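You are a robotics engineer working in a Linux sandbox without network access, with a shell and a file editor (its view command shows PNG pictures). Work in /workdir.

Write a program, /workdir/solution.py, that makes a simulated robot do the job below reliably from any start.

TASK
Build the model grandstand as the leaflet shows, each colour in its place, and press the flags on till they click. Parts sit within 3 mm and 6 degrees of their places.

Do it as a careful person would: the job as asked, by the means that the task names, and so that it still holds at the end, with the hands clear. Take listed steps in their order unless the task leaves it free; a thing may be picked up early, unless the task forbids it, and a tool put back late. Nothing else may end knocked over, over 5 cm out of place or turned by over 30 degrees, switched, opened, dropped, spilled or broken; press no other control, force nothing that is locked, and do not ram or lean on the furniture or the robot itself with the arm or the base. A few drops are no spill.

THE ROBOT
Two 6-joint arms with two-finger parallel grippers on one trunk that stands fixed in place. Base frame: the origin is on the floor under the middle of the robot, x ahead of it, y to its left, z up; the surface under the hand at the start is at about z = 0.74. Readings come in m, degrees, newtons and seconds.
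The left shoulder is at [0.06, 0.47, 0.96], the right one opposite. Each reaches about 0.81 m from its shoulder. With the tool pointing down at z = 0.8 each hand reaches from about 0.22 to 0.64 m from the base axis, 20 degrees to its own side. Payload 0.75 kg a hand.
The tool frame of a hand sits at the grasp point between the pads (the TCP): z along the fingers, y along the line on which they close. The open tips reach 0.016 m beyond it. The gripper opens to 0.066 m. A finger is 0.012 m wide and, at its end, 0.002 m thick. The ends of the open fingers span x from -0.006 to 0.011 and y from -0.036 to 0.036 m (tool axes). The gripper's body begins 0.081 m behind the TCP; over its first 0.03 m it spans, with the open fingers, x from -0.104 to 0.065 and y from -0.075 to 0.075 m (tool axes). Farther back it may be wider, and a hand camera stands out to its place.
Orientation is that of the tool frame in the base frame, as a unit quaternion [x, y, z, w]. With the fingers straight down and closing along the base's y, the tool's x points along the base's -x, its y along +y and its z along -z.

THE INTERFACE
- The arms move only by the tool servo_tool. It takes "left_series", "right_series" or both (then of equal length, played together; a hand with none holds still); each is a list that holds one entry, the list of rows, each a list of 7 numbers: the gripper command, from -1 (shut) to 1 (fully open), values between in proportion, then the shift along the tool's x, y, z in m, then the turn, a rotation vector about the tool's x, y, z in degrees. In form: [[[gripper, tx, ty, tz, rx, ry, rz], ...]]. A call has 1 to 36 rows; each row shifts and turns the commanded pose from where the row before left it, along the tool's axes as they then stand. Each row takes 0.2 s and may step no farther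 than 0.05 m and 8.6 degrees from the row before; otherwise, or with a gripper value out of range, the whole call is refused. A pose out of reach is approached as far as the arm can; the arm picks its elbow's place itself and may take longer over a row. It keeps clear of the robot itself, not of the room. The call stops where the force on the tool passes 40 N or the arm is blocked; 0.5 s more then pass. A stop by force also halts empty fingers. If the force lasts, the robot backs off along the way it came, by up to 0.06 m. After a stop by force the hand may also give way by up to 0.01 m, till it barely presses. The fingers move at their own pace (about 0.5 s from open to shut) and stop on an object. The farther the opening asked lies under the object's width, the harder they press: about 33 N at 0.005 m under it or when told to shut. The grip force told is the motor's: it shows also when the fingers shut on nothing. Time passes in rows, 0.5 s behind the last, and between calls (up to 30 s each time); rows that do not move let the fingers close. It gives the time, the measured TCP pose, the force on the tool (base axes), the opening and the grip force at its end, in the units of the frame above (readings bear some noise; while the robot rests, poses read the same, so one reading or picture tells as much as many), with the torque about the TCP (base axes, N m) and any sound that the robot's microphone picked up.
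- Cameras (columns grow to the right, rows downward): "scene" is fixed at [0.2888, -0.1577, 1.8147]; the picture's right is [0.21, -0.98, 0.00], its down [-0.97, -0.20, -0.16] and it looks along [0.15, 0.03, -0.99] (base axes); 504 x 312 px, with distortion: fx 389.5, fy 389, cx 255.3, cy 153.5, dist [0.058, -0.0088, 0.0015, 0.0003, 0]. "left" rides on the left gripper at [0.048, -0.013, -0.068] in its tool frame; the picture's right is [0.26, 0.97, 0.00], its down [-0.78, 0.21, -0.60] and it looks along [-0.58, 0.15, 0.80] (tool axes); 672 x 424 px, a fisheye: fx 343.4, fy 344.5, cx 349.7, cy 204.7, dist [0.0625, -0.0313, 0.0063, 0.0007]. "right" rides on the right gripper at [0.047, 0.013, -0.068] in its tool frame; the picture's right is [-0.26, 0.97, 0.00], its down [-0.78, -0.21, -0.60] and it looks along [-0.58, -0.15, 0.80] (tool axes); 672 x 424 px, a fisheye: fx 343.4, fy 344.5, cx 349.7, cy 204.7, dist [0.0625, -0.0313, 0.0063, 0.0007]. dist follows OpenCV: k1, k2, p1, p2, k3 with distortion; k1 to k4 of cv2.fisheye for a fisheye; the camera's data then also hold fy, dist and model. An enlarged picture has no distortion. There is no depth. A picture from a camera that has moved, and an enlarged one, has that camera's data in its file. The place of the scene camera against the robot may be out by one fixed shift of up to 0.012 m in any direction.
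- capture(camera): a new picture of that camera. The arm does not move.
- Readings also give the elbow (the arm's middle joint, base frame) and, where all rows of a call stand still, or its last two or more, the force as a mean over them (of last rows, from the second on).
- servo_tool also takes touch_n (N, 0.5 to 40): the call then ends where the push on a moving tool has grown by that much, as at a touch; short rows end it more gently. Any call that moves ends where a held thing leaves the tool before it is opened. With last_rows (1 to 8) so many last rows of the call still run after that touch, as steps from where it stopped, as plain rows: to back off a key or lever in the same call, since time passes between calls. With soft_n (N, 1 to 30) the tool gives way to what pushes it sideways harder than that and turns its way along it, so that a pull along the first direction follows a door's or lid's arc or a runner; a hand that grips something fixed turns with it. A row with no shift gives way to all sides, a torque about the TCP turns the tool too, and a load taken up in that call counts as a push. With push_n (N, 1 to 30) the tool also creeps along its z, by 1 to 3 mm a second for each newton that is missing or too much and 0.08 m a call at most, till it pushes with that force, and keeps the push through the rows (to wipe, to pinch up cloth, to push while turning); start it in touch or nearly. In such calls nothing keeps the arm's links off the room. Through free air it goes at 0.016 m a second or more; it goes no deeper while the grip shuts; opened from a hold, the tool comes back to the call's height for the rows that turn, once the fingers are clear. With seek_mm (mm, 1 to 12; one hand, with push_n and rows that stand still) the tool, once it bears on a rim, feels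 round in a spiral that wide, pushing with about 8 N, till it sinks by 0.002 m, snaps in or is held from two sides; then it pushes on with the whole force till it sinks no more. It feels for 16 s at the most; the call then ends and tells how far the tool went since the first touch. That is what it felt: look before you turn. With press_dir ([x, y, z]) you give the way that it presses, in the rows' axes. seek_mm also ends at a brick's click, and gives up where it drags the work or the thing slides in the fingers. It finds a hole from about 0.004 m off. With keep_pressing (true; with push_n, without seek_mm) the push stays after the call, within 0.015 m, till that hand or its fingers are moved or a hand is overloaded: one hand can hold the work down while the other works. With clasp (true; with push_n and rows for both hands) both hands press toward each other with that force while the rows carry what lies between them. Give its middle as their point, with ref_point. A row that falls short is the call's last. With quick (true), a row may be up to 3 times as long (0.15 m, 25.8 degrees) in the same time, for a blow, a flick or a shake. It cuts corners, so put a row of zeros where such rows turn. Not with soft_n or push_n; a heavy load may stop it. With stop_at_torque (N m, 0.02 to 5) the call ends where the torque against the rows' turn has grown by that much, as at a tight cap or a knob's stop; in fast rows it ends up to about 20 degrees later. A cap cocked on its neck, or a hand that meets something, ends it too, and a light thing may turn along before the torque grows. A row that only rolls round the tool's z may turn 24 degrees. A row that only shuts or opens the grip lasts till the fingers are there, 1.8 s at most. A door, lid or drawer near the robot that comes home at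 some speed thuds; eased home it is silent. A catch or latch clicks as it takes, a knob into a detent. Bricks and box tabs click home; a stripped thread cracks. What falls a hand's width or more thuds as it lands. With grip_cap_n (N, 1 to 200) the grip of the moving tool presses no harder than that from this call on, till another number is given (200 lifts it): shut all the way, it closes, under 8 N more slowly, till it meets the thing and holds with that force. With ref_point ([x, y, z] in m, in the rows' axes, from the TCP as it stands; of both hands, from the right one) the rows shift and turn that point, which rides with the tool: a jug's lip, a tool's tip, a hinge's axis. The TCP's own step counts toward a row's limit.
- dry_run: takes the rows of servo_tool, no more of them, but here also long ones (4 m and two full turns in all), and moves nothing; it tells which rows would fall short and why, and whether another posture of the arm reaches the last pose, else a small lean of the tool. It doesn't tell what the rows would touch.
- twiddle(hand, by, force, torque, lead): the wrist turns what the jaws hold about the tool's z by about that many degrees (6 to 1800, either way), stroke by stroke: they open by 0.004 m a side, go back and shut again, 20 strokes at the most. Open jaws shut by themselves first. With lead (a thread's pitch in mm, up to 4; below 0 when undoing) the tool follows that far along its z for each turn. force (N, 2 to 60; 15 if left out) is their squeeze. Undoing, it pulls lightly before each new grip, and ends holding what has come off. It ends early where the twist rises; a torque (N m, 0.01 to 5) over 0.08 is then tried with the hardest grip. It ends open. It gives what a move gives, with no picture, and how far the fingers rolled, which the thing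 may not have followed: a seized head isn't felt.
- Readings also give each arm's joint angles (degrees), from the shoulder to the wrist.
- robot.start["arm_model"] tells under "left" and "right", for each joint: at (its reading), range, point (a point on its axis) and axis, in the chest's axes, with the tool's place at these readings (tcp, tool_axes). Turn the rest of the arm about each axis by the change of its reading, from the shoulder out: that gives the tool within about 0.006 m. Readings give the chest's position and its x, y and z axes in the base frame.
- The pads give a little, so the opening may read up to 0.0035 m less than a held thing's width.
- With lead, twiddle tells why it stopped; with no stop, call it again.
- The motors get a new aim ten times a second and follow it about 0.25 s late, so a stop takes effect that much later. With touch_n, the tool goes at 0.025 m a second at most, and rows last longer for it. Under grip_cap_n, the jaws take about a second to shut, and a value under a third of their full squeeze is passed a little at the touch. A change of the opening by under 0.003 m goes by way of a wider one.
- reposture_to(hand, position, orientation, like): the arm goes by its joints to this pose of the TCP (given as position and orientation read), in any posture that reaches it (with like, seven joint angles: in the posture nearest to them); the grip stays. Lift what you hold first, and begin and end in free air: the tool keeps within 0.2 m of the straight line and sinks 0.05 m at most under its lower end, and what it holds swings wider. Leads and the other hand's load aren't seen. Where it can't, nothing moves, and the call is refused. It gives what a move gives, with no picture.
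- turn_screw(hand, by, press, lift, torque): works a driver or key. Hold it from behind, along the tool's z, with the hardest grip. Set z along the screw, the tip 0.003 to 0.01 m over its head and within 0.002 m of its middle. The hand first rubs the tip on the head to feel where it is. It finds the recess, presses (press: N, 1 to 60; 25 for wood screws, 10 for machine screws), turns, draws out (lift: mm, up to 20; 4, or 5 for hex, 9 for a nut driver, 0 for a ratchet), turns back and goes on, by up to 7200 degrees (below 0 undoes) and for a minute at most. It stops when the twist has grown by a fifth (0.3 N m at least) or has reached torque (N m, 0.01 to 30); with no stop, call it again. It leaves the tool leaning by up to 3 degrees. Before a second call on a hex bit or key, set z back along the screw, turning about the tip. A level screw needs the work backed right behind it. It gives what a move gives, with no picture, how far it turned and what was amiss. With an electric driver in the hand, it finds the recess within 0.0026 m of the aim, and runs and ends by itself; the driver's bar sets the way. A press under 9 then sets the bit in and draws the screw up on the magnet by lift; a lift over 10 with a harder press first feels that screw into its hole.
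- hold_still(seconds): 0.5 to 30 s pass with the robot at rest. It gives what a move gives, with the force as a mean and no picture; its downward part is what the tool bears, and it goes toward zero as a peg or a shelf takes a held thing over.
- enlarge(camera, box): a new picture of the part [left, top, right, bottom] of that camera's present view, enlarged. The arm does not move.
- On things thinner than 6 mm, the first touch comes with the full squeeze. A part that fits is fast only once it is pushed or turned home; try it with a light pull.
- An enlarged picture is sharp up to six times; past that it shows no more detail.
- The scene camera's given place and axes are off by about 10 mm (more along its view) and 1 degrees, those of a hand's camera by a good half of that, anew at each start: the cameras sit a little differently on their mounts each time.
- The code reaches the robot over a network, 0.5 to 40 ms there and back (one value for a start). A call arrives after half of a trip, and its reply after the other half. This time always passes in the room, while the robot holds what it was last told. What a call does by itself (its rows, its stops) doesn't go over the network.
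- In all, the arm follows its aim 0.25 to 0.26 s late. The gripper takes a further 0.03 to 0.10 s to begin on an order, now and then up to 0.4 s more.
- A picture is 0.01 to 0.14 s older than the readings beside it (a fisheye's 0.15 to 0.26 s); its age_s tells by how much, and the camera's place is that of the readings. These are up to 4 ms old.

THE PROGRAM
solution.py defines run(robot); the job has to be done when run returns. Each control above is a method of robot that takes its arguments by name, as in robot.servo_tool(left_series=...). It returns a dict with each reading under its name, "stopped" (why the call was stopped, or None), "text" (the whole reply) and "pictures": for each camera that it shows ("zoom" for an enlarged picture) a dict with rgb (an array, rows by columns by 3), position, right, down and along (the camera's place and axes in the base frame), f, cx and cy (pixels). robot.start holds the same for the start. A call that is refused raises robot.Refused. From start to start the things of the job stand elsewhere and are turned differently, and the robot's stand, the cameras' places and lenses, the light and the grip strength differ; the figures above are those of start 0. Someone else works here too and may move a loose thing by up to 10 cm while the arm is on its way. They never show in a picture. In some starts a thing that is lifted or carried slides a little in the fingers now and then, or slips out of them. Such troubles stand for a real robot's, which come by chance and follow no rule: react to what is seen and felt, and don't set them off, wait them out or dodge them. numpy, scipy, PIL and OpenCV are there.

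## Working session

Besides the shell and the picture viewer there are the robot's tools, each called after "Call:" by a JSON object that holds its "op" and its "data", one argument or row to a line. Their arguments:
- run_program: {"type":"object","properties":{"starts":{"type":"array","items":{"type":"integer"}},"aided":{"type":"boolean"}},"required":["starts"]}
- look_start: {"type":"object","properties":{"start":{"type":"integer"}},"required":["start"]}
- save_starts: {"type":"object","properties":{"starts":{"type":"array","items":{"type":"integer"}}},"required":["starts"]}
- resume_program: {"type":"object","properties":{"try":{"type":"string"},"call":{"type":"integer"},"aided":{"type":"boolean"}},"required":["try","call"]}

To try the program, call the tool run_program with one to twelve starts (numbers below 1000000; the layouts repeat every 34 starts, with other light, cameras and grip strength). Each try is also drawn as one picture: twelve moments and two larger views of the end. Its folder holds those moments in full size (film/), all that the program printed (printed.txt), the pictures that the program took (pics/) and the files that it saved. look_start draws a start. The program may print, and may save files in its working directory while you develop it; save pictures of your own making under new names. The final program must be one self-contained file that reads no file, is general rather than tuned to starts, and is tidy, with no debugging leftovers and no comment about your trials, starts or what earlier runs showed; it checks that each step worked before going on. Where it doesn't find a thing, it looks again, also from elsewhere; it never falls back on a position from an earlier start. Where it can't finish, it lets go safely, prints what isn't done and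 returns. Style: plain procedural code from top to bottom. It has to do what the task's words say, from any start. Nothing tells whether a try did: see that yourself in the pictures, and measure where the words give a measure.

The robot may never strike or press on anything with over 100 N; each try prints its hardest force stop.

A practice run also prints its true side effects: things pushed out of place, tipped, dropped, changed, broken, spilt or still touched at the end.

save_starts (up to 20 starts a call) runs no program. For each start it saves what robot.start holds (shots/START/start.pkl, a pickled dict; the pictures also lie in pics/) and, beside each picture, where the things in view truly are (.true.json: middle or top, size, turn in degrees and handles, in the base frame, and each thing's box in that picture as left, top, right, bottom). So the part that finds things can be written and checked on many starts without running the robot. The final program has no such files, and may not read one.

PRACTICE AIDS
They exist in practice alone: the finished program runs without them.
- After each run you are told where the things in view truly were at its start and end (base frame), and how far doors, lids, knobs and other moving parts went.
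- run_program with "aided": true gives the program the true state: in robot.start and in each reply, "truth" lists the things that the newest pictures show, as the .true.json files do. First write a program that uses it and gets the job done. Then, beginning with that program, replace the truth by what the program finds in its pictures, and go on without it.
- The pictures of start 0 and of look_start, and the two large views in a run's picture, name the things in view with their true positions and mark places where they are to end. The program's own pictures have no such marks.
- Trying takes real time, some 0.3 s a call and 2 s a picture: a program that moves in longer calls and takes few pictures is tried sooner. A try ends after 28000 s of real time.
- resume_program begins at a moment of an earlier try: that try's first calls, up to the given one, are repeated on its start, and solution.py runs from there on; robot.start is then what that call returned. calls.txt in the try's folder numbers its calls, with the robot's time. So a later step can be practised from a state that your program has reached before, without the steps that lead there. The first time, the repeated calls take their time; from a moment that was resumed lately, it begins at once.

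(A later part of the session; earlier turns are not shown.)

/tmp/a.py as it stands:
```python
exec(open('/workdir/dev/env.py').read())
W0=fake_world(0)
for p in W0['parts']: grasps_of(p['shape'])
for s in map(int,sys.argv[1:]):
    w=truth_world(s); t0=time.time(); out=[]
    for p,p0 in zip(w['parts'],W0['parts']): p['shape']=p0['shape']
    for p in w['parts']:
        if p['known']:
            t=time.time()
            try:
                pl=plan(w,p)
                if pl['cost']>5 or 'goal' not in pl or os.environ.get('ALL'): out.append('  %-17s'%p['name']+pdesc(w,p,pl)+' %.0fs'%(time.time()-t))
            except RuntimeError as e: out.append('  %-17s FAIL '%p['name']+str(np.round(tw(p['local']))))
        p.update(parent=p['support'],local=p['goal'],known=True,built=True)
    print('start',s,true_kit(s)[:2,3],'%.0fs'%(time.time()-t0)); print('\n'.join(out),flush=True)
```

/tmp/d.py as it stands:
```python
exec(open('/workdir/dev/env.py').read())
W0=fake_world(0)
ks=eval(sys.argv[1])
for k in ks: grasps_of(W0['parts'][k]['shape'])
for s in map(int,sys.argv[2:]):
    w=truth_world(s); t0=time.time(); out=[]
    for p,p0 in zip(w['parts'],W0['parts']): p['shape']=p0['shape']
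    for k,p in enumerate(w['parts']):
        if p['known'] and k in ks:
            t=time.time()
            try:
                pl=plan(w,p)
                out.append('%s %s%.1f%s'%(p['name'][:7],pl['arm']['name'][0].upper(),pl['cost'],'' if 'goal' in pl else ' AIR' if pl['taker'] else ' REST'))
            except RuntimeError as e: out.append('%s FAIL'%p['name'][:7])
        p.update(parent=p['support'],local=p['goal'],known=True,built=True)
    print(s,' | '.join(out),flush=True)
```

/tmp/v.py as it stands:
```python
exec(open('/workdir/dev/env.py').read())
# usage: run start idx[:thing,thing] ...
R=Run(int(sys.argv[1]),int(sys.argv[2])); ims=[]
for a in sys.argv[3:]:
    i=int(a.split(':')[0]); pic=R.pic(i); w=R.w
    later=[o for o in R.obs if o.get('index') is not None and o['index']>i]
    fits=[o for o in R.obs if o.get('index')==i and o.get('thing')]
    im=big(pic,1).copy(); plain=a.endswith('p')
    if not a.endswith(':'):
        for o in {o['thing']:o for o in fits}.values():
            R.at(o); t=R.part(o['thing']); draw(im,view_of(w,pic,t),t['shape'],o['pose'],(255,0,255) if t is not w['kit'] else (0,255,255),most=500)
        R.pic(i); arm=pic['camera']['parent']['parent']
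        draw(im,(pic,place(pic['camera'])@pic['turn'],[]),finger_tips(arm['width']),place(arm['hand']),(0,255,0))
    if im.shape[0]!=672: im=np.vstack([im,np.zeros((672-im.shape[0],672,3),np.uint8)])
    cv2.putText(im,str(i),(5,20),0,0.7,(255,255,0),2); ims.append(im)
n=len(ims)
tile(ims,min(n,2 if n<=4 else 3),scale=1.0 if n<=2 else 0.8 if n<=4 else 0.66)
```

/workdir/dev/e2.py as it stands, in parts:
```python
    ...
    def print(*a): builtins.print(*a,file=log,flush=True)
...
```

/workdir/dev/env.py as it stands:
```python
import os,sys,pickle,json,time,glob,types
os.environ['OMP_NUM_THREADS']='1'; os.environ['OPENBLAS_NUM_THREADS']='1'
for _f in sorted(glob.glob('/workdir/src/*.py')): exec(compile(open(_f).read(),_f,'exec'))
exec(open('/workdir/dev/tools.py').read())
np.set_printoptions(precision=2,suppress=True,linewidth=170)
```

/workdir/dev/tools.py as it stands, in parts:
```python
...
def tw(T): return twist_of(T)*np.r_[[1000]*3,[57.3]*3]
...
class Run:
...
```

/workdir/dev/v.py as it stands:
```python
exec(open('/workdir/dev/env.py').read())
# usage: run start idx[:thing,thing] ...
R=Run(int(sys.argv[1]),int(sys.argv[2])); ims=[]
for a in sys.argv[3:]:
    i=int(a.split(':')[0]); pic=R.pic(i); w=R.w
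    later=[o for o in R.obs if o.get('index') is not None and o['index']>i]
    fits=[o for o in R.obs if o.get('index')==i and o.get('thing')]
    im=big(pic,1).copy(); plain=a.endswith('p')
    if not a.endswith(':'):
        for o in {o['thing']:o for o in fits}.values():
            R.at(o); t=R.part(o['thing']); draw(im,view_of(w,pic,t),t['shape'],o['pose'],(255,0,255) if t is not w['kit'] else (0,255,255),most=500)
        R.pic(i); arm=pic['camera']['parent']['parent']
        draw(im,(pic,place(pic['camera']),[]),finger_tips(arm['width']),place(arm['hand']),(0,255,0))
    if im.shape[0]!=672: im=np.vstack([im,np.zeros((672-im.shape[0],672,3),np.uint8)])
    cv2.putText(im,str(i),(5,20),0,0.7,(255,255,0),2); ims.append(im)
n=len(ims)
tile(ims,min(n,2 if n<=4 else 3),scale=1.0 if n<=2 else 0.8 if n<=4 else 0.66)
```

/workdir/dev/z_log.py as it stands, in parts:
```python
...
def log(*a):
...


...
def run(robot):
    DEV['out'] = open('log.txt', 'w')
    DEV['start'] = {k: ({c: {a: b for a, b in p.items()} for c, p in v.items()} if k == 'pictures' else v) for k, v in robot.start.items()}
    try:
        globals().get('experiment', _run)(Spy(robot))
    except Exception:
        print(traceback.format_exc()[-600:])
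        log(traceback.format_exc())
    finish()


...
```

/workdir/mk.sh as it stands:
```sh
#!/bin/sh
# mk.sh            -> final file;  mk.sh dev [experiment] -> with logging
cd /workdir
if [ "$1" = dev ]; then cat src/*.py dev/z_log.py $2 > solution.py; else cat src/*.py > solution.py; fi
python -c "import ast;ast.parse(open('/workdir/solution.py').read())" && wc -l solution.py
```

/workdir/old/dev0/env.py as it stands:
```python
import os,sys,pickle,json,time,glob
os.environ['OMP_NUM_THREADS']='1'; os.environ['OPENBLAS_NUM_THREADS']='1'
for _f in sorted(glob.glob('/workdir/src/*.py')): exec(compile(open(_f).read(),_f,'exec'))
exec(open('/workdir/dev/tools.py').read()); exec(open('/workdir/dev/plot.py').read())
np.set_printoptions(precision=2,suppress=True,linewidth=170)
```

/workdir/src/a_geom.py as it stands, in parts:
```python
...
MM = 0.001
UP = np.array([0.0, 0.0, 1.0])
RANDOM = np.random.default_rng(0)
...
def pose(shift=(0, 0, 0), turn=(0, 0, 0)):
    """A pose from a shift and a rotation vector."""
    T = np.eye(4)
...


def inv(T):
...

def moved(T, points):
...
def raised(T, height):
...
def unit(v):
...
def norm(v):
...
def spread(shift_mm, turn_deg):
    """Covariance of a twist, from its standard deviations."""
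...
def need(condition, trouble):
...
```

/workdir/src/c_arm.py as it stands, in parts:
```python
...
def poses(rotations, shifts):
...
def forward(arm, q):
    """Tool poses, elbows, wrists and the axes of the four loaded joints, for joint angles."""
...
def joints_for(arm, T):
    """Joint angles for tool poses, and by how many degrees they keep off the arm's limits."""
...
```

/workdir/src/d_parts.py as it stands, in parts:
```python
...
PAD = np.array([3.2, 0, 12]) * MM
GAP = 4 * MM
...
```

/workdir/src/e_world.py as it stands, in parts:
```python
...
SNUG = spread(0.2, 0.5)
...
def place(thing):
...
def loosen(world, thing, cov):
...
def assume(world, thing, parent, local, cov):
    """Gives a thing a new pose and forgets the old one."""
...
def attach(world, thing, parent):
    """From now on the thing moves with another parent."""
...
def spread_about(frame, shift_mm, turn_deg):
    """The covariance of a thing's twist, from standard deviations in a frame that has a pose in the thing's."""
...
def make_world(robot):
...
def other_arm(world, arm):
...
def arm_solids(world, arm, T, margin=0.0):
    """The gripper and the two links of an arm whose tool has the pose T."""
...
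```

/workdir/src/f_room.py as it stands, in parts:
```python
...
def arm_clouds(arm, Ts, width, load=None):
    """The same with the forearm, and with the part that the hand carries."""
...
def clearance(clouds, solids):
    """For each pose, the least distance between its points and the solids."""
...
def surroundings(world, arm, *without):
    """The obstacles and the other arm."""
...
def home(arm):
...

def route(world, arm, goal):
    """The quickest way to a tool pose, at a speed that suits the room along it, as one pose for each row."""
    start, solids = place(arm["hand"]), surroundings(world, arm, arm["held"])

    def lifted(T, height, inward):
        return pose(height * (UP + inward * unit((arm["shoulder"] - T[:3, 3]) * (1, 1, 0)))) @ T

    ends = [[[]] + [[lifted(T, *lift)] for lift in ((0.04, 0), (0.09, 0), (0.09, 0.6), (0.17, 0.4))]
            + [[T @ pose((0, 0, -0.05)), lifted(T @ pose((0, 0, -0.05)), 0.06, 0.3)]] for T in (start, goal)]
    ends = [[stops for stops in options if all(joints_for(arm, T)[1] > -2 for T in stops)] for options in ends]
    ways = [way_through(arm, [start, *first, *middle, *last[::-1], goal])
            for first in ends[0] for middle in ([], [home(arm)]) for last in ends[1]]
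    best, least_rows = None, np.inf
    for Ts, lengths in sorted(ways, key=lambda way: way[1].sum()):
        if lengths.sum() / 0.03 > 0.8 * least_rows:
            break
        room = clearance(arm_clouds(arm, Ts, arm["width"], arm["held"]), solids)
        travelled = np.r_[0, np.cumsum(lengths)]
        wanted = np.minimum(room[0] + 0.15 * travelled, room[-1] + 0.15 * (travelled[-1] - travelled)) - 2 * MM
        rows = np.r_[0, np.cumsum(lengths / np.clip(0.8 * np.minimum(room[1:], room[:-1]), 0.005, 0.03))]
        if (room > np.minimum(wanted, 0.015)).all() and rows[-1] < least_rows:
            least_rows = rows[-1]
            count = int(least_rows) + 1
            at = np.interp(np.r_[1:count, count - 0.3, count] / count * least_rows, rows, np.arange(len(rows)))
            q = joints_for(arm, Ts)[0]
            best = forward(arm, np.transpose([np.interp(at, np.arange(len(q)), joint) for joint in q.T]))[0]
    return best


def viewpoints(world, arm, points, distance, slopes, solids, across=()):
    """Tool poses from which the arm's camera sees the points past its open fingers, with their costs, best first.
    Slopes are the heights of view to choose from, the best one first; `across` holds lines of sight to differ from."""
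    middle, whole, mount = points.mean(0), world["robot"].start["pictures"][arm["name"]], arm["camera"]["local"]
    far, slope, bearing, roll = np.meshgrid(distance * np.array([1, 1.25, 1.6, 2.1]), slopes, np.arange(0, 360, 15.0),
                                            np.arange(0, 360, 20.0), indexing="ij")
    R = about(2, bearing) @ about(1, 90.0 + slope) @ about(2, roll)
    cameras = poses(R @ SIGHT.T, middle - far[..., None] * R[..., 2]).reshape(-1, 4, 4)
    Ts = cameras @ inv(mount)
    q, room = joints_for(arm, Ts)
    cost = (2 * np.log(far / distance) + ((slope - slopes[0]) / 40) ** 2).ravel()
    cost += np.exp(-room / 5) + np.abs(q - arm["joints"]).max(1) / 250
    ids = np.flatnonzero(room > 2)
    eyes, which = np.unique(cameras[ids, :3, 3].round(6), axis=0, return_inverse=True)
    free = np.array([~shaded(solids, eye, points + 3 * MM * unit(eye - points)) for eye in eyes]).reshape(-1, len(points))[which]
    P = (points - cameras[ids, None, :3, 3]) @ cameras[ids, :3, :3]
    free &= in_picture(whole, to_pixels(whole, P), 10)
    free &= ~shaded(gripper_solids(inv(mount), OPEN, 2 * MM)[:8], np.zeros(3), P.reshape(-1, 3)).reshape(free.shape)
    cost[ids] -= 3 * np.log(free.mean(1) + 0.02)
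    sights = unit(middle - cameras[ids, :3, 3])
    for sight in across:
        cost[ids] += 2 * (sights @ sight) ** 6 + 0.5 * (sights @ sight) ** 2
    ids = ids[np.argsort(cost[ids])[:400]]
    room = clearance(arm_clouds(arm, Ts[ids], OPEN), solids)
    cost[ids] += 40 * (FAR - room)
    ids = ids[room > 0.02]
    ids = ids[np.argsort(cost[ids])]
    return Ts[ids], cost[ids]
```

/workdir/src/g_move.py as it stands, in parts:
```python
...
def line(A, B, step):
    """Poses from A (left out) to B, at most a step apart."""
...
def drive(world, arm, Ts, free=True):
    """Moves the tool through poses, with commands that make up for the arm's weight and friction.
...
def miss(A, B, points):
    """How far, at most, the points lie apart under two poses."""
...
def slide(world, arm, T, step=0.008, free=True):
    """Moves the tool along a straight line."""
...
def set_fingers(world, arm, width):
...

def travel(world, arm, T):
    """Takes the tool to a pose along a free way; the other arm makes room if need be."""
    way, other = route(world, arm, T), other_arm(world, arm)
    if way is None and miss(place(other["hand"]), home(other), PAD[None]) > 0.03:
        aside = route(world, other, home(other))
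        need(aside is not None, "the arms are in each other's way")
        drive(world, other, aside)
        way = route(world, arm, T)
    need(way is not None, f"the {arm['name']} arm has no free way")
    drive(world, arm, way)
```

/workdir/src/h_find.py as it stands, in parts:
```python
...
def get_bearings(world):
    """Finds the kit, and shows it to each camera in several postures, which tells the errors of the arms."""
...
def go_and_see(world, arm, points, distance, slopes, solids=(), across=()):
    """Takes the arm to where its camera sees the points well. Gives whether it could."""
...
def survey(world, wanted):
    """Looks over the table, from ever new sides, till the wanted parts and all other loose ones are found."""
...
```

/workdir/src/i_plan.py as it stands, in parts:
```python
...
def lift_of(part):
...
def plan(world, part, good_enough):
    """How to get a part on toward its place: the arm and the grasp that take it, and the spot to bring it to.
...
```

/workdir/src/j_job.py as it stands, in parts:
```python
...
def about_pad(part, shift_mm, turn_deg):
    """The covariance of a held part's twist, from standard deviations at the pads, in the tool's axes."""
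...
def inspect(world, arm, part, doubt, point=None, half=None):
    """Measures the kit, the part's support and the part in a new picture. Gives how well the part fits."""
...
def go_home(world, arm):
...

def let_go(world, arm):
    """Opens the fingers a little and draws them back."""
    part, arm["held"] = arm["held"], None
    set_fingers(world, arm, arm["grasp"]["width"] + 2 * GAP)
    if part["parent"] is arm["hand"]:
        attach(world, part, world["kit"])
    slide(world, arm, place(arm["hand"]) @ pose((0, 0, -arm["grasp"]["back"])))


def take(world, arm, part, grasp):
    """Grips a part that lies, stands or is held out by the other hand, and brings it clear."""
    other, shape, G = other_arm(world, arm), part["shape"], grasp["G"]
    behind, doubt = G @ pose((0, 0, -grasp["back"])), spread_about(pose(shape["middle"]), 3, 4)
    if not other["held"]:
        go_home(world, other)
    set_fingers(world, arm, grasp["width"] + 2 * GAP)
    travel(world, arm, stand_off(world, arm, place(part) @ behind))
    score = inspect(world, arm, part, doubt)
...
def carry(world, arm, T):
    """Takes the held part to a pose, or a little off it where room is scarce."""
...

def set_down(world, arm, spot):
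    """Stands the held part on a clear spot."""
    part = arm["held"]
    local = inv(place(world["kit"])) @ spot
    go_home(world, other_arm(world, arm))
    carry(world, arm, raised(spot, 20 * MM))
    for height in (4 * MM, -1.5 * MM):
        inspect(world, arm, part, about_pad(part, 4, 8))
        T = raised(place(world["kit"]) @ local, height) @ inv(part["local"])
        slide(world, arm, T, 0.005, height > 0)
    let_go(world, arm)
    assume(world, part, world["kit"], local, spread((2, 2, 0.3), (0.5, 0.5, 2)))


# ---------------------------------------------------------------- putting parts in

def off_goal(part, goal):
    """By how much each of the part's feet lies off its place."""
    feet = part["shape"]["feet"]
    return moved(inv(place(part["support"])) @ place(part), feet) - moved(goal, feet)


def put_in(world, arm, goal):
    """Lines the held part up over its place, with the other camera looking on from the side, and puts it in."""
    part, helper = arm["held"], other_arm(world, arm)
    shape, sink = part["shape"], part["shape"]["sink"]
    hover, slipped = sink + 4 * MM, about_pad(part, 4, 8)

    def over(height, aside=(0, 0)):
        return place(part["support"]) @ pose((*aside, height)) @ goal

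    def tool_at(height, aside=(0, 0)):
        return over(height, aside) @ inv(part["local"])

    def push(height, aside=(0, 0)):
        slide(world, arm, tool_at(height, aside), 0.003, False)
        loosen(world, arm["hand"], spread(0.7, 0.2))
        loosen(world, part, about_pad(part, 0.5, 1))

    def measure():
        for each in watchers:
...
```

```bash
cd /workdir && python - <<'E'
p='src/j_job.py'; s=open(p).read()
a=s.index("def let_go"); b=s.index("def take")
s=s[:a]+'''def let_go(world, arm):
    """Takes the load off the arm, opens the fingers a little and draws them back."""
    part, arm["held"] = arm["held"], None
    drive(world, arm, place(arm["hand"])[None], False)
    set_fingers(world, arm, arm["grasp"]["width"] + 2 * GAP)
    if part["parent"] is arm["hand"]:
        attach(world, part, world["kit"])
    slide(world, arm, place(arm["hand"]) @ pose((0, 0, -arm["grasp"]["back"])), 0.006)


'''+s[b:]
a=s.index("def set_down")
s=s[:a]+'''def set_down(world, arm, spot):
    """Rests the held part on a clear spot."""
    part = arm["held"]
    local = inv(place(world["kit"])) @ spot
    go_home(world, other_arm(world, arm))
    carry(world, arm, raised(spot, 20 * MM))
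    for height, step in ((5 * MM, 0.005), (-2 * MM, 0.002)):
        inspect(world, arm, part, about_pad(part, 4, 8))
        slide(world, arm, raised(place(world["kit"]) @ local, height) @ inv(part["local"]), step, height > 0)
    let_go(world, arm)
    assume(world, part, world["kit"], local, spread_about(poses(local[:3, :3].T, part["shape"]["middle"]), (2, 2, 0.5), (1, 1, 2)))


# ---------------------------------------------------------------- putting parts in

def off_goal(part, goal):
    """By how much each of the part's feet lies off its place."""
    feet = part["shape"]["feet"]
    return moved(inv(place(part["support"])) @ place(part), feet) - moved(goal, feet)


def put_in(world, arm, spot):
    """Lines the held part up over a place, with the other camera looking on from the side, and puts it in."""
    part, helper = arm["held"], other_arm(world, arm)
    shape, sink, support = part["shape"], part["shape"]["sink"], part["support"]
    goal = inv(place(support)) @ spot

    def over(height, aside=(0, 0)):
        return place(support) @ pose((*aside, height)) @ goal

    def lower(*stops, step=0.0015, free=False):
        Ts = [place(arm["hand"])] + [over(*stop) @ inv(part["local"]) for stop in stops]
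        drive(world, arm, np.concatenate([line(A, B, step) for A, B in zip(Ts, Ts[1:])]), free)
        if not free:
            loosen(world, arm["hand"], spread(0.7, 0.2))
            loosen(world, part, about_pad(part, 0.5, 1))
            loosen(world, world["kit"], spread((0.2, 0.2, 0), (0, 0, 0.05)))

    def measure():
        for each in watchers:
            inspect(world, each, part, about_pad(part, 4, 8) if arm["held"] else spread(3, 6),
                    moved(over(sink), (0, 0, 0.008)), 0.03 + 0.8 * shape["radius"])
        return off_goal(part, goal)

    def enters():
        lower((sink + 11 * MM, (-2 * MM, 0)), step=0.005, free=True)
        lower((sink + 7 * MM, (-2 * MM, 0)), (sink + 3.5 * MM,), free=True)
        if np.abs(measure()[:, :2]).max() > 1.2 * MM:
            lower((sink + 2.5 * MM,), free=True)
        aside = np.zeros(2)
        for depth in np.array([4.5, 5.5, 6, 6.5]) * MM:
            lower((sink + 0.5 * MM, aside), (sink - depth, aside))
            off = measure()
            if off[:, 2].max() < sink - 2.6 * MM:
                return True
            aside = np.clip(aside - 0.6 * off[:, :2].mean(0), -2 * MM, 2 * MM)
        lower((lift_of(part),), step=0.005)
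        return False

    go_home(world, helper)
    carry(world, arm, over(lift_of(part)))
    loosen(world, part, about_pad(part, 0.3, 0.5))
    points = np.concatenate([moved(over(height), shape["feet"]) for height in (sink + 1 * MM, sink + 12 * MM)])
    lowered = [s for height in (0, sink) for s in arm_solids(world, arm, over(height) @ inv(part["local"]))]
    sight = unit(points.mean(0) - moved(over(sink) @ inv(part["local"]), arm["camera"]["local"][:3, 3]))
    watchers = [arm] + [helper] * go_and_see(world, helper, points, 0.14 + 0.8 * shape["radius"], (30, 20, 42, 55), lowered, [sight])
    measure()
    need(enters() or enters(), f"the {part['name']} doesn't go in")
    for press in np.array([2, 4, 7, 10, 13]) * MM:
        lower((-press,), step=0.002)
        if measure()[:, 2].max() < 0.8 * MM:
            break
    let_go(world, arm)
    loosen(world, part, spread(1, 1.5))
    need(np.linalg.norm(measure(), axis=1).max() < 2 * MM, f"the {part['name']} doesn't sit right")
    part["built"] = miss(goal, part["goal"], np.zeros((1, 3))) < 1 * MM
    assume(world, part, support, part["goal"] if part["built"] else goal, SNUG)


def next_step(world, part):
    """Does what comes next to get the part into its place."""
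    if not part["known"]:
        survey(world, [part])
        need(part["known"], f"the {part['name']} is not to be seen")
    step = plan(world, part, 7)
    arm = step["arm"]
    if not arm["held"]:
        take(world, arm, part, step["grasp"])
        step = plan(world, part, 12 if step["kind"] == "build" else 0)
    if step["kind"] == "hand":
        go_home(world, step["taker"])
        carry(world, arm, step["spot"])
        loosen(world, part, about_pad(part, 0.3, 0.5))
        take(world, step["taker"], part, step["regrasp"])
    elif step["kind"] == "rest":
        set_down(world, arm, step["spot"])
    else:
        put_in(world, arm, step["spot"])


def recover(world):
    """After a mishap: notes what the hands have lost, and draws them back."""
    for arm in world["arms"]:
        if arm["held"] and arm["width"] < arm["grasp"]["width"] - 3 * MM:
            attach(world, arm["held"], world["kit"])
            arm["held"]["known"], arm["held"] = False, None


def build(world, part):
    troubles = 0
    for _ in range(10):
        try:
            next_step(world, part)
        except RuntimeError as trouble:
            print(trouble)
            troubles += 1
            recover(world)
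        if part["built"] or troubles > 2:
            break
    return part["built"]


def run(robot):
    world = make_world(robot)
    try:
        get_bearings(world)
        survey(world, world["parts"])
        for part in world["parts"]:
            need(build(world, part), f"giving up on the {part['name']}")
    except RuntimeError as trouble:
        print(trouble)
    for arm in world["arms"]:
        go_home(world, arm)
'''
open(p,'w').write(s)
E
cat > /tmp/e.py <<'E'
exec(open('/workdir/dev/env.py').read())
R=Run(20,1); w=R.w
for a in w['arms']: print(a['name'],tw(place(a['hand'])),a['held'] and a['held']['name'],a['width'])
for arm in w['arms']:
    if arm['held']:
        solids=surroundings(w,arm,arm['held'])
        for T in (place(arm['hand']),home(arm)):
            cl=arm_clouds(arm,T[None],arm['width'],arm['held'])
            print([round(1000*clearance([c],solids)[0]) for c in cl])
    print(route(w,arm,home(arm)) is not None)
E
python /tmp/e.py; tail -12 runs/020_start1/log.txt | cut -c1-150
```

```text
left [ 270.07  398.63 1031.29    0.26  179.95   -0.17] None 0.066
right [ 474.74  -76.53  884.95 -116.9  -117.83  -19.07] wall 0.0029
True
[40, 40, 40, 40, 40, 40, 40, 40, 40, 40, 40, 40, 40, 12]
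[40, 40, 40, 40, 40, 40, 40, 40, 40, 40, 40, 40, 40, 31]
False
                            ~~~~~~~^^^^^^^^^
  File "solution.py", line 1583, in go_home
    travel(world, arm, home(arm))
    ~~~~~~^^^^^^^^^^^^^^^^^^^^^^^
  File "solution.py", line 1130, in travel
    need(way is not None, f"the {arm['name']} arm has no free way")
    ~~~~^^^^^^^^^^^^^^^^^^^^^^^^^^^^^^^^^^^^^^^^^^^^^^^^^^^^^^^^^^^
  File "solution.py", line 92, in need
    raise RuntimeError(trouble)
RuntimeError: the right arm has no free way

 380  421.6 cpu 43
```

```bash
cd /workdir && python - <<'E'
p='src/f_room.py'; s=open(p).read()
a=s.index("def route"); b=s.index("def viewpoints")
s=s[:a]+'''def quickest(arm, ways, solids):
    """The quickest free one of the ways, at a speed that suits the room along it, as one pose for each row."""
    best, least_rows = None, np.inf
    for Ts, lengths in sorted((way_through(arm, stops) for stops in ways), key=lambda way: way[1].sum()):
        if lengths.sum() / 0.03 > 0.8 * least_rows:
            break
        room = clearance(arm_clouds(arm, Ts, arm["width"], arm["held"]), solids)
        travelled = np.r_[0, np.cumsum(lengths)]
        wanted = np.minimum(room[0] + 0.15 * travelled, room[-1] + 0.15 * (travelled[-1] - travelled)) - 2 * MM
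        rows = np.r_[0, np.cumsum(lengths / np.clip(0.8 * np.minimum(room[1:], room[:-1]), 0.005, 0.03))]
        if (room > np.minimum(wanted, 0.015)).all() and rows[-1] < least_rows:
            least_rows = rows[-1]
            count = int(least_rows) + 1
            at = np.interp(np.r_[1:count, count - 0.3, count] / count * least_rows, rows, np.arange(len(rows)))
            q = joints_for(arm, Ts)[0]
            best = forward(arm, np.transpose([np.interp(at, np.arange(len(q)), joint) for joint in q.T]))[0]
    return best


def route(world, arm, goal, detours=0):
    """A free way to a tool pose, or None. Where the plain ways are blocked, so many random detours are tried."""
    start, solids = place(arm["hand"]), surroundings(world, arm, arm["held"])

    def lifted(T, height, inward):
        return pose(height * (UP + inward * unit((arm["shoulder"] - T[:3, 3]) * (1, 1, 0)))) @ T

    def within_reach(options):
        return [stops for stops in options if all(joints_for(arm, T)[1] > -2 for T in stops)]

    def detour():
        a, b = joints_for(arm, np.array([start, goal]))[0]
        T = forward(arm, a + RANDOM.uniform(size=6) * (b - a) + RANDOM.normal(size=6) * (10, 8, 8, 15, 15, 20))[0]
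        return [lifted(T, RANDOM.uniform(0.03, 0.2), RANDOM.uniform(-0.3, 0.7))]

    firsts, lasts = (within_reach([[]] + [[lifted(T, *lift)] for lift in ((0.04, 0), (0.09, 0), (0.09, 0.6), (0.17, 0.4))]
                                  + [[T @ pose((0, 0, -0.05)), lifted(T @ pose((0, 0, -0.05)), 0.06, 0.3)]]) for T in (start, goal))
    way = quickest(arm, [[start, *first, *middle, *last[::-1], goal]
                         for first in firsts for middle in ([], [home(arm)]) for last in lasts], solids)
    if way is None and detours:
        way = quickest(arm, [[start, *firsts[RANDOM.integers(len(firsts))], *middle, *lasts[RANDOM.integers(len(lasts))][::-1], goal]
                             for middle in within_reach([detour() for _ in range(detours)])], solids)
    return way


'''+s[b:]
open(p,'w').write(s)
p='src/g_move.py'; s=open(p).read()
a=s.index("def travel")
s=s[:a]+'''def travel(world, arm, T):
    """Takes the tool to a pose along a free way; the other arm makes room if need be."""
    way, other = route(world, arm, T, 100), other_arm(world, arm)
    if way is None and miss(place(other["hand"]), home(other), PAD[None]) > 0.03:
        aside = route(world, other, home(other), 300)
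        need(aside is not None, "the arms are in each other's way")
        drive(world, other, aside)
    if way is None:
        way = route(world, arm, T, 400)
    need(way is not None, f"the {arm['name']} arm has no free way")
    drive(world, arm, way)
'''
open(p,'w').write(s)
E
sed -i 's/route(w,arm,home(arm))/route(w,arm,home(arm),100)/' /tmp/e.py; time python /tmp/e.py | tail -1
sed -i "s/pl=plan(w,p)/pl=plan(w,p,7)/; s/'' if 'goal' in pl else ' AIR' if pl\['taker'\] else ' REST'/'' if pl['kind']=='build' else ' '+pl['kind']/; s/'goal' not in pl/pl['kind']!='build'/" /tmp/a.py /tmp/d.py
(ALL=1 python /tmp/a.py 14 > /tmp/o1 2>&1 &  python /tmp/a.py 0 1 > /tmp/o2 2>&1; wait); cat /tmp/o1 /tmp/o2
```

```text
True
start 14 [ 0.52 -0.02] 26s
  left frame       R 7.9 pad [26, 0, 40] tilt 29 az 0 park l [520, -25, 752, 0, 0, 0] 1s
  middle frame     R 3.7 pad [21, 0, 50] tilt 29 az 0 > tilt 29 az 0 0s
  right frame      R 3.2 pad [18, 0, 57] tilt 15 az 0 > tilt 15 az 0 0s
  red row          L 4.3 pad [0, 14, 8] tilt 30 az -87 > tilt 30 az -90 0s
  white row        L 7.2 pad [0, 29, 9] tilt 30 az -90 > tilt 30 az -90 4s
  blue row         L 8.2 pad [0, 29, 9] tilt 45 az -90 > tilt 45 az -90 5s
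  yellow figure    R 2.6 pad [0, 0, 17] tilt 15 az 21 > tilt 15 az 0 1s
  green figure     R 3.2 pad [-2, 0, 15] tilt 45 az -155 > tilt 45 az 0 0s
  orange figure     FAIL [ 143. -383.  -24.   -0.   -0. -146.]
  wall             R 2.6 pad [0, -32, 96] tilt 44 az 90 > tilt 44 az 90 0s
  yellow board     R 5.1 pad [0, -38, 29] tilt 14 az 90 > tilt 14 az 90 0s
  green board      R 2.7 pad [0, -15, 29] tilt 0 az -90 > tilt 0 az -90 1s
  back left post   R 5.2 pad [0, 0, 98] tilt 45 az -90 park l [467, 88, 752, 0, 0, 180] 3s
  front left post  R 2.6 pad [0, 0, 108] tilt 44 az 90 > tilt 44 az 90 0s
  back right post  R 1.5 pad [0, 0, 98] tilt 30 az 90 > tilt 30 az 90 1s
  front right post R 0.5 pad [0, 0, 85] tilt 15 az 0 > tilt 15 az 0 1s
  roof             L 1.8 pad [0, 0, 18] tilt 45 az -90 > tilt 45 az -90 0s
  left flag        R 6.3 pad [0, 0, 10] tilt 0 az -87 rest l [355, -73, 746, 0, 0, 30] 5s
  right flag       R 3.5 pad [-2, 0, 10] tilt 45 az -39 > tilt 45 az 0 0s
start 0 [ 0.52 -0.08] 24s
  left frame       R 4.1 pad [13, 0, 30] tilt 15 az 0 park r [520, -155, 752, 0, 0, 0] 2s
  red row          L 7.9 pad [0, 43, 9] tilt 30 az -90 > tilt 30 az -90 2s
  white row        L 9.0 pad [0, 0, 8] tilt 0 az -90 rest r [360, 31, 746, 0, 0, -30] 3s
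  blue row         L 9.9 pad [0, 0, 8] tilt 0 az -90 rest r [360, 31, 746, 0, 0, -30] 4s
  back left post   R 4.8 pad [0, 0, 98] tilt 45 az -90 park l [467, 38, 752, 0, 0, 180] 3s
  roof             L 5.0 pad [0, 32, 18] tilt 45 az -90 > tilt 45 az -90 0s
  left flag        R 6.5 pad [0, 0, 10] tilt 0 az -38 rest l [360, -67, 746, 0, 0, 0] 5s
start 1 [ 0.42 -0.08] 14s
  white row        L 6.0 pad [0, 14, 9] tilt 30 az -90 > tilt 30 az -90 0s
  blue row         L 6.2 pad [0, 14, 9] tilt 30 az -90 > tilt 30 az -90 0s
  right flag       R 11.0 pad [-2, 1, 7] tilt 10 az -88 rest r [261, -210, 752, 64, 68, -47] 2s
real	0m3.233s
user	0m3.089s
sys	0m0.094s
```

```bash
cd /workdir && sed -i "s/^    DEV\['out'\] = open('log.txt', 'w')/    DEV['out'] = open('log.txt', 'w'); DEV['full'] = True/" dev/z_log.py && ./mk.sh dev
```

```text
1953 solution.py
```

Call:
{"op": "run_program", "data": {
  "starts": [2,9,12]
}}

```text
start 2: the program ran to its end; ended at 308 s after 196 calls; force stops 0; side effects: none; picture: runs/021_start2/film.png
truly, at the start (base frame, m): stepped frame middle [0.545, -0.205, 0.78], turned -90.0 degrees; stepped frame middle [0.545, -0.257, 0.78], turned -90.0 degrees; stepped frame middle [0.545, -0.309, 0.78], turned -90.0 degrees; seat row middle [0.366, 0.255, 0.755], turned -90.0 degrees; spectator figure middle [0.379, -0.115, 0.76], turned 93.0 degrees; seat row middle [0.3, 0.153, 0.755], turned 105.0 degrees; spectator figure middle [0.377, -0.001, 0.76], turned -168.0 degrees; seat row middle [0.42, 0.255, 0.755], turned -90.0 degrees; spectator figure middle [0.655, -0.26, 0.754], turned -15.0 degrees; wall panel middle [0.45, -0.315, 0.796], turned -90.0 degrees; advert board middle [0.388, -0.38, 0.762], turned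 -90.0 degrees; advert board middle [0.388, -0.245, 0.762], turned -90.0 degrees; roof post middle [0.515, -0.37, 0.806], turned -90.0 degrees; roof post middle [0.515, -0.422, 0.806], turned -90.0 degrees; roof post middle [0.57, -0.37, 0.806], turned -90.0 degrees; roof post middle [0.57, -0.422, 0.806], turned -90.0 degrees
truly, at the end (base frame, m): stepped frame middle [0.469, 0.056, 0.786], turned -90.0 degrees; stepped frame middle [0.469, -0.024, 0.786], turned -90.0 degrees; stepped frame middle [0.469, -0.104, 0.786], turned -90.0 degrees; seat row middle [0.366, 0.255, 0.755], turned -90.0 degrees; spectator figure middle [0.379, -0.115, 0.76], turned 93.0 degrees; seat row middle [0.3, 0.153, 0.755], turned 105.0 degrees; spectator figure middle [0.377, -0.001, 0.76], turned -168.0 degrees; seat row middle [0.42, 0.255, 0.755], turned -90.0 degrees; spectator figure middle [0.655, -0.26, 0.754], turned -15.0 degrees; wall panel middle [0.45, -0.315, 0.796], turned -90.0 degrees; advert board middle [0.388, -0.38, 0.762], turned -90.0 degrees; advert board middle [0.388, -0.245, 0.762], turned -90.0 degrees; roof post middle [0.515, -0.37, 0.806], turned -90.0 degrees; roof post middle [0.515, -0.422, 0.806], turned -90.0 degrees; roof post middle [0.57, -0.37, 0.806], turned -90.0 degrees; roof post middle [0.57, -0.422, 0.806], turned -90.0 degrees
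the fingers don't get to the red row
no hand can bring the red row to its place
no hand can bring the red row to its place
giving up on the red row

start 9: the program ran to its end; ended at 232 s after 123 calls; force stops 0; side effects: none; picture: runs/021_start9/film.png
truly, at the start (base frame, m): stepped frame middle [0.545, -0.255, 0.78], turned -90.0 degrees; stepped frame middle [0.545, -0.307, 0.78], turned -90.0 degrees; stepped frame middle [0.545, -0.359, 0.78], turned -90.0 degrees; seat row middle [0.366, 0.205, 0.755], turned -90.0 degrees; spectator figure middle [0.461, -0.562, 0.754], turned -64.0 degrees; seat row middle [0.3, 0.108, 0.755], turned 92.0 degrees; spectator figure middle [0.289, -0.497, 0.76], turned -10.0 degrees; seat row middle [0.42, 0.205, 0.755], turned -90.0 degrees; spectator figure middle [0.326, -0.425, 0.76], turned 13.0 degrees; wall panel middle [0.45, -0.365, 0.796], turned -90.0 degrees; advert board middle [0.388, -0.43, 0.762], turned -90.0 degrees; advert board middle [0.388, -0.295, 0.762], turned -90.0 degrees; roof post middle [0.515, -0.42, 0.806], turned -90.0 degrees; roof post middle [0.515, -0.472, 0.806], turned -90.0 degrees; roof post middle [0.57, -0.42, 0.806], turned -90.0 degrees; roof post middle [0.57, -0.472, 0.806], turned -90.0 degrees
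truly, at the end (base frame, m): stepped frame middle [0.533, -0.255, 0.785], turned -90.0 degrees; stepped frame middle [0.545, -0.307, 0.78], turned -90.0 degrees; stepped frame middle [0.545, -0.359, 0.78], turned -90.0 degrees; seat row middle [0.366, 0.205, 0.755], turned -90.0 degrees; spectator figure middle [0.461, -0.562, 0.754], turned -64.0 degrees; seat row middle [0.3, 0.108, 0.755], turned 92.0 degrees; spectator figure middle [0.289, -0.497, 0.76], turned -10.0 degrees; seat row middle [0.42, 0.205, 0.755], turned -90.0 degrees; spectator figure middle [0.326, -0.425, 0.76], turned 13.0 degrees; wall panel middle [0.45, -0.365, 0.796], turned -90.0 degrees; advert board middle [0.388, -0.43, 0.762], turned -90.0 degrees; advert board middle [0.388, -0.295, 0.762], turned -90.0 degrees; roof post middle [0.515, -0.42, 0.806], turned -90.0 degrees; roof post middle [0.515, -0.472, 0.806], turned -90.0 degrees; roof post middle [0.57, -0.42, 0.806], turned -90.0 degrees; roof post middle [0.57, -0.472, 0.806], turned -90.0 degrees
the right arm was stopped: stopped in row 8 (right hand): the held thing left the tool; the commanded pose is now the measured one
the left frame is not to be seen
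the left frame is not to be seen
giving up on the left frame

start 12: the program ran to its end; ended at 309 s after 202 calls; force stops 0; side effects: none; picture: runs/021_start12/film.png
truly, at the start (base frame, m): stepped frame middle [0.545, -0.255, 0.78], turned -90.0 degrees; stepped frame middle [0.545, -0.307, 0.78], turned -90.0 degrees; stepped frame middle [0.545, -0.359, 0.78], turned -90.0 degrees; seat row middle [0.364, 0.278, 0.755], turned 95.0 degrees; spectator figure middle [0.419, -0.545, 0.754], turned 92.0 degrees; seat row middle [0.312, 0.205, 0.755], turned -90.0 degrees; spectator figure middle [0.349, -0.029, 0.76], turned -7.0 degrees; seat row middle [0.422, 0.239, 0.755], turned -86.0 degrees; spectator figure middle [0.276, -0.171, 0.76], turned -50.0 degrees; wall panel middle [0.45, -0.365, 0.796], turned -90.0 degrees; advert board middle [0.388, -0.43, 0.762], turned -90.0 degrees; advert board middle [0.388, -0.295, 0.762], turned -90.0 degrees; roof post middle [0.515, -0.42, 0.806], turned -90.0 degrees; roof post middle [0.515, -0.472, 0.806], turned -90.0 degrees; roof post middle [0.57, -0.42, 0.806], turned -90.0 degrees; roof post middle [0.57, -0.472, 0.806], turned -90.0 degrees
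truly, at the end (base frame, m): stepped frame middle [0.47, 0.005, 0.786], turned -90.0 degrees; stepped frame middle [0.47, -0.075, 0.786], turned -90.0 degrees; stepped frame middle [0.47, -0.155, 0.786], turned -90.0 degrees; seat row middle [0.445, -0.075, 0.789], turned -90.0 degrees; spectator figure middle [0.419, -0.545, 0.754], turned 92.0 degrees; seat row middle [0.3, 0.205, 0.755], turned -90.0 degrees; spectator figure middle [0.349, -0.029, 0.76], turned -7.0 degrees; seat row middle [0.422, 0.239, 0.755], turned -86.0 degrees; spectator figure middle [0.276, -0.171, 0.76], turned -50.0 degrees; wall panel middle [0.45, -0.365, 0.796], turned -90.0 degrees; advert board middle [0.388, -0.43, 0.762], turned -90.0 degrees; advert board middle [0.388, -0.295, 0.762], turned -90.0 degrees; roof post middle [0.515, -0.42, 0.806], turned -90.0 degrees; roof post middle [0.515, -0.472, 0.806], turned -90.0 degrees; roof post middle [0.57, -0.42, 0.806], turned -90.0 degrees; roof post middle [0.57, -0.472, 0.806], turned -90.0 degrees
the fingers missed the white row
the fingers don't get to the white row
no hand can bring the white row to its place
giving up on the white row
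```

```bash
cd /workdir; cat > dev/lg.sh <<'E'
#!/bin/sh
# lg.sh RUN START from to [pattern to drop]
awk -v a=$3 -v b=$4 '$1>=a && $1<=b' /workdir/runs/$(printf %03d $1)_start$2/log.txt | grep -v "${5:-XXXX}" | sed 's/  */ /g; s/\[ /[/g; s/ \]/]/g' | cut -c1-${W:-140}
E
chmod +x dev/lg.sh; dev/lg.sh 21 12 60 400 'fit\|fingers [lr]\|STEP\|drive' | sed 's/ min.*tw//' | tail -42; echo; dev/lg.sh 21 9 50 80 'fit' | head -30
```

```text
 61 101.8 off left frame [0.79 0.34 33.36 0.24 0.1 0.6]
 65 105.6 off left frame [-0.98 -0. 15.87 -0.09 0.04 -0.23]
 68 108.2 off left frame [-0.26 -0.21 8.7 0.14 -0.16 -0.04]
 71 110.6 off left frame [0.37 0.43 2.23 -0.33 -0.14 -0.07]
 74 112.7 off left frame [0.34 0.28 0.04 0.24 -0.08 -0.15]
 79 117.0 off left frame [0.33 0.18 0.04 -0.22 0.02 0.01]
 79 117.0 PLAN middle frame right 0.9 pad [13. 0. 37.] w 6.0 tilt 15 az 0 build 
 91 140.9 PLAN middle frame right 0.3 pad [13.31 0.03 37.35] w 6.0 tilt 15 az 0 build 
 95 149.1 off middle frame [3.69 3.08 29.63 0.98 -4.41 0.19]
 99 154.0 off middle frame [-0.27 0.61 16.54 0.11 0.07 -0.16]
 102 156.6 off middle frame [-0.29 -0.51 7.05 0.07 -0.02 -0.01]
 105 158.8 off middle frame [0.3 0.11 0.04 -0.6 0.12 -0.1]
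 110 163.6 off middle frame [0.22 0.18 0.05 -0. -0.07 0.07]
 110 163.6 PLAN right frame right 2.2 pad [21. 0. 50.] w 6.0 tilt 0 az -27 build 
 119 179.5 PLAN right frame right 0.2 pad [20.63 0.05 50.74] w 6.0 tilt 0 az -121 build 
 123 189.3 off right frame [-1.14 1.11 28.85 0.04 -0.03 0.17]
 127 193.0 off right frame [0.93 -0.92 15.63 0.07 -0.05 -0.11]
 130 195.6 off right frame [0.34 0.08 7.64 -0.19 -0.17 -0.08]
 133 197.8 off right frame [0.48 -0.03 -0.09 -0.17 -0.02 0.06]
 138 202.5 off right frame [0.5 -0.46 -0.04 -0.09 -0.26 0.13]
 138 202.5 PLAN red row left 5.5 pad [0. 14.4 9.] w 24.0 tilt 30 az 103 build 
 149 220.6 PLAN red row left 1.5 pad [0.04 15.33 9.68] w 24.0 tilt 30 az 102 build 
 155 239.3 off red row [-1.68 0.79 42.94 0.17 -0.36 -0.19]
 159 243.9 off red row [0.04 0.89 8.99 0.23 -0.08 0.23]
 162 246.2 off red row [-0.44 0.78 0.52 0.08 -0.39 -0.12]
 165 247.9 off red row [0.15 -1.04 0.24 -0.06 -0.14 0.]
 170 252.7 off red row [0.52 -0.6 0.11 -0. -0.83 0.09]
 170 252.7 PLAN white row left 9.3 pad [0. 0. 5.5] w 24.0 tilt 25 az 143 hand [328. 85. 927. 90. 56. -146.]
 182 274.9 TROUBLE RuntimeError: the fingers missed the white row
 188 283.0 pin 188 white row True [-171. 278. -8.] [-168.33 277.02 -1.85 -0.2 -169.09 -0.48]
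 188 283.0 PLAN white row left 10.1 pad [0. 0. 4.] w 24.0 tilt 18 az 124 hand [328. 85. 927. 90. 56. -146.]
 201 302.9 TROUBLE RuntimeError: the fingers don't get to the white row
 201 302.9 TROUBLE RuntimeError: no hand can bring the white row to its place
 202 308.9 cpu 32

 50 82.3 fingers r 14.0 -> 13.9
 52 90.8 drive r 35 free miss [-0.06 -0.23 2.4] 0.54 F [1.6 0.6 3.3] w 13.9
 54 92.4 drive r 2 free miss [-0.75 -0.23 -0.31] 0.43 F [-2. -1.1 3.] w 13.9
 55 94.3 drive r 5 free miss [-0.09 -1.18 1.55] 0.36 F [-8. -3. 3.2] w 13.9
 57 95.6 drive r 1 free miss [0.14 0.22 1.19] 0.34 F [0.8 0. 4.3] w 13.9
 58 96.8 drive r 1 free miss [0.04 0.13 0.79] 0.27 F [-5.5 -2.8 2.6] w 13.9
 59 97.7 fingers r 0.0 -> 5.0
 60 100.2 REPLY right stopped in row 8 (right hand): the held thing left the tool; the commanded pose is now the measured one right joints a
 60 100.2 TROUBLE RuntimeError: the right arm was stopped: stopped in row 8 (right hand): the held thing left the tool; the commanded pose i
 60 100.2 STEP left frame
 61 101.3 fingers r 66.0 -> 65.8
 62 105.6 drive r 15 free miss [0.62 0.1 0.83] 0.64 F [1.6 3.2 -4.7] w 65.8
 63 105.6 fingers l 66.0 -> 66.0
 64 109.2 drive l 10 free miss [2.29 -0.39 -4.05] 0.95 F [-5.9 2.1 -1.9] w 66.0
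 65 109.2 fingers r 66.0 -> 65.8
 66 112.2 drive r 8 free miss [-2.6 0.83 1.52] 0.58 F [5.9 9. 2.] w 65.8
 67 112.2 fingers r 66.0 -> 65.8
 68 115.0 drive r 7 free miss [-0.68 -1.7 -0.51] 0.34 F [-6.2 -5.4 -2.2] w 65.8
 69 115.0 fingers l 66.0 -> 66.0
 70 118.6 drive l 11 free miss [3.6 0.06 1.12] 0.24 F [-9.4 9.7 -4.4] w 66.0
 71 118.6 fingers r 66.0 -> 65.8
 72 122.4 drive r 12 free miss [3.54 0.14 1.22] 0.57 F [6.1 6.2 0.6] w 65.8
 73 122.4 fingers l 66.0 -> 66.0
 74 126.4 drive l 13 free miss [2.17 -1.55 3.03] 0.62 F [-18.4 6.2 -4.3] w 66.0
 75 126.4 fingers r 66.0 -> 65.8
 76 130.4 drive r 13 free miss [2.84 2.81 -2.98] 0.88 F [-8.3 2. -1.] w 65.8
 77 130.4 fingers r 66.0 -> 65.8
 78 133.5 drive r 7 free miss [1.48 0.84 1.99] 0.46 F [-10.3 1.4 -1.] w 65.8
 79 133.5 fingers l 66.0 -> 66.0
 80 137.0 drive l 9 free miss [3.29 -0.09 3.06] 0.72 F [16.9 -11. 1.4] w 66.0
```

```bash
cd /workdir && ls -l --time-style=full-iso runs/021_start12/pics/*.png | awk '{print $7,$9}' | sed -n '1p;20p;40p;$p'; ls -l --time-style=full-iso runs/021_start*/{log.txt,film.png} | awk '{print $7,$9}'; grep 'pin\|NO PAINT' runs/021_start12/log.txt | cut -c1-130; grep 'pin\|NO PAINT\|TROUBLE\|PLAN red' runs/021_start2/log.txt | cut -c1-130; grep 'fit.*white row' runs/021_start12/log.txt | cut -c1-130
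```

```text
00:00:00.000000000 runs/021_start12/pics/000_left.png
00:00:00.000000000 runs/021_start12/pics/042_zoom.png
00:00:00.000000000 runs/021_start12/pics/087_zoom.png
00:00:00.000000000 runs/021_start12/pics/228_zoom.png
00:00:00.000000000 runs/021_start12/film.png
21:52:13.044584117 runs/021_start12/log.txt
00:00:00.000000000 runs/021_start2/film.png
21:52:25.472584711 runs/021_start2/log.txt
00:00:00.000000000 runs/021_start9/film.png
21:48:42.344574044 runs/021_start9/log.txt
  34   59.9 pin 34 left flag True [-120. -401.    9.] [-114.19 -394.23  -17.71   -0.21   -0.13  -33.38]
  35   59.9 pin 35 right flag True [-103. -121.    9.] [ -97.08 -115.09  -18.19   -0.02    0.02  -45.32]
  36   59.9 pin 36 yellow figure True [ -52. -473.   -9.] [ -54.55 -470.66  -25.08   -0.29    0.67 -178.38]
  37   59.9 pin 37 green figure True [-121.   51.   -4.] [-121.13   48.23  -18.51   -0.68    0.92   82.79]
  38   59.9 pin 38 orange figure True [-191.  -91.   -9.] [-192.21  -94.11  -18.67    0.05   -0.21   40.14]
  41   67.5 pin 41 roof True [110. 349. -11.] [106.82 351.2  -17.81   0.14  -0.05   2.58]
  42   67.5 pin 42 red row True [-108.  357.   -8.] [-107.93  353.13  -17.78   -7.86   -0.26 -174.55]
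  43   67.5 pin 43 white row True [-159.  277.   -8.] [-152.47  280.17    4.68   -0.   -158.5     0.11]
  44   67.5 pin 44 blue row True [-49. 312.  -8.] [-48.89 314.26 -18.36   0.1   -0.73   4.35]
 188  283.0 pin 188 white row True [-171.  278.   -8.] [-168.33  277.02   -1.85   -0.2  -169.09   -0.48]
  32   58.7 pin 32 white row True [-170.  182.   -8.] [-169.81  178.85  -18.94   -0.05    0.07 -165.31]
  33   58.7 pin 33 yellow figure True [-91. -89.  -4.] [ -95.27  -90.96  -16.43    0.02   -0.18 -176.27]
  34   58.7 pin 34 green figure True [-85.  24. -10.] [-93.14  19.48 -18.47  -1.56   0.36 -76.36]
  35   58.7 pin 35 orange figure True [ 182. -236.   -9.] [ 183.15 -233.19  -24.57    0.62    0.73   76.1 ]
  38   66.8 pin 38 roof True [ 60. 278.  -5.] [ 57.96 280.33 -18.31  -0.1   -0.02  -0.04]
  39   66.8 pin 39 blue row True [-50. 281.  -8.] [-50.36 280.28 -18.1    0.01  -0.79  -0.01]
  42   71.9 pin 42 left flag True [-173. -227.    9.] [-171.54 -236.58  -18.06    0.06   -0.04 -173.27]
  47   80.4 pin 47 red row True [-103.  282.   -8.] [-100.58  277.65    1.65    0.09 -162.94    1.16]
  48   80.4 pin 48 right flag True [-88. -54.   9.] [-87.55 -41.49 -17.82  -0.24   0.11  -6.93]
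 102  166.8    NO PAINT left frame
 109  173.6    NO PAINT left frame
 112  176.1    NO PAINT left frame
 183  276.1 PLAN red row left 7.3 pad [0.  0.  5.5] w 24.0 tilt 22 az 138 hand [ 328.   85.  927.   90.   56. -146.]
 195  301.4 TROUBLE RuntimeError: the fingers don't get to the red row
 195  301.4 TROUBLE RuntimeError: no hand can bring the red row to its place
 195  301.4 TROUBLE RuntimeError: no hand can bring the red row to its place
  43   67.5   fit 43 L white row score 0.99 n 299 strain 0.4 d [ 0.17 -0.02 -2.01  0.19 -0.39  0.01] sd [0.13 0.13 1.54 1.   0.4  
 173  264.1   fit 173 L white row score 0.64 n 102 strain 11.3 d [-1.73 -3.31  0.35  0.24  0.93 -0.07] sd [0.05 1.19 0.31 0.36 0.4
 177  268.6   fit 177 L white row score 0.36 n 106 strain 1.2 d [-0.12 -0.75 -0.14 -0.14  0.06  0.11] sd [0.04 1.23 0.33 0.28 0.39
 188  283.0   fit 188 L white row score 0.95 n 269 strain 0.0 d [ 0.01  0.3  -0.11  0.37 -0.02  0.01] sd [0.13 0.99 1.61 1.18 0.38
 192  292.6   fit 192 L white row score 0.85 n 102 strain 24.4 d [-1.09  1.83  6.71  0.25  1.47  0.06] sd [0.05 1.09 0.31 0.35 0.4
 196  297.1   fit 196 L white row score 0.79 n 106 strain 11.6 d [-0.3   0.67  1.29 -0.28  0.12  0.07] sd [0.03 0.8  0.14 0.16 0.3
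```

```bash
cd /workdir && python dev/v.py 21 12 43 43: 173: 196:
```

```text
(no output)
```

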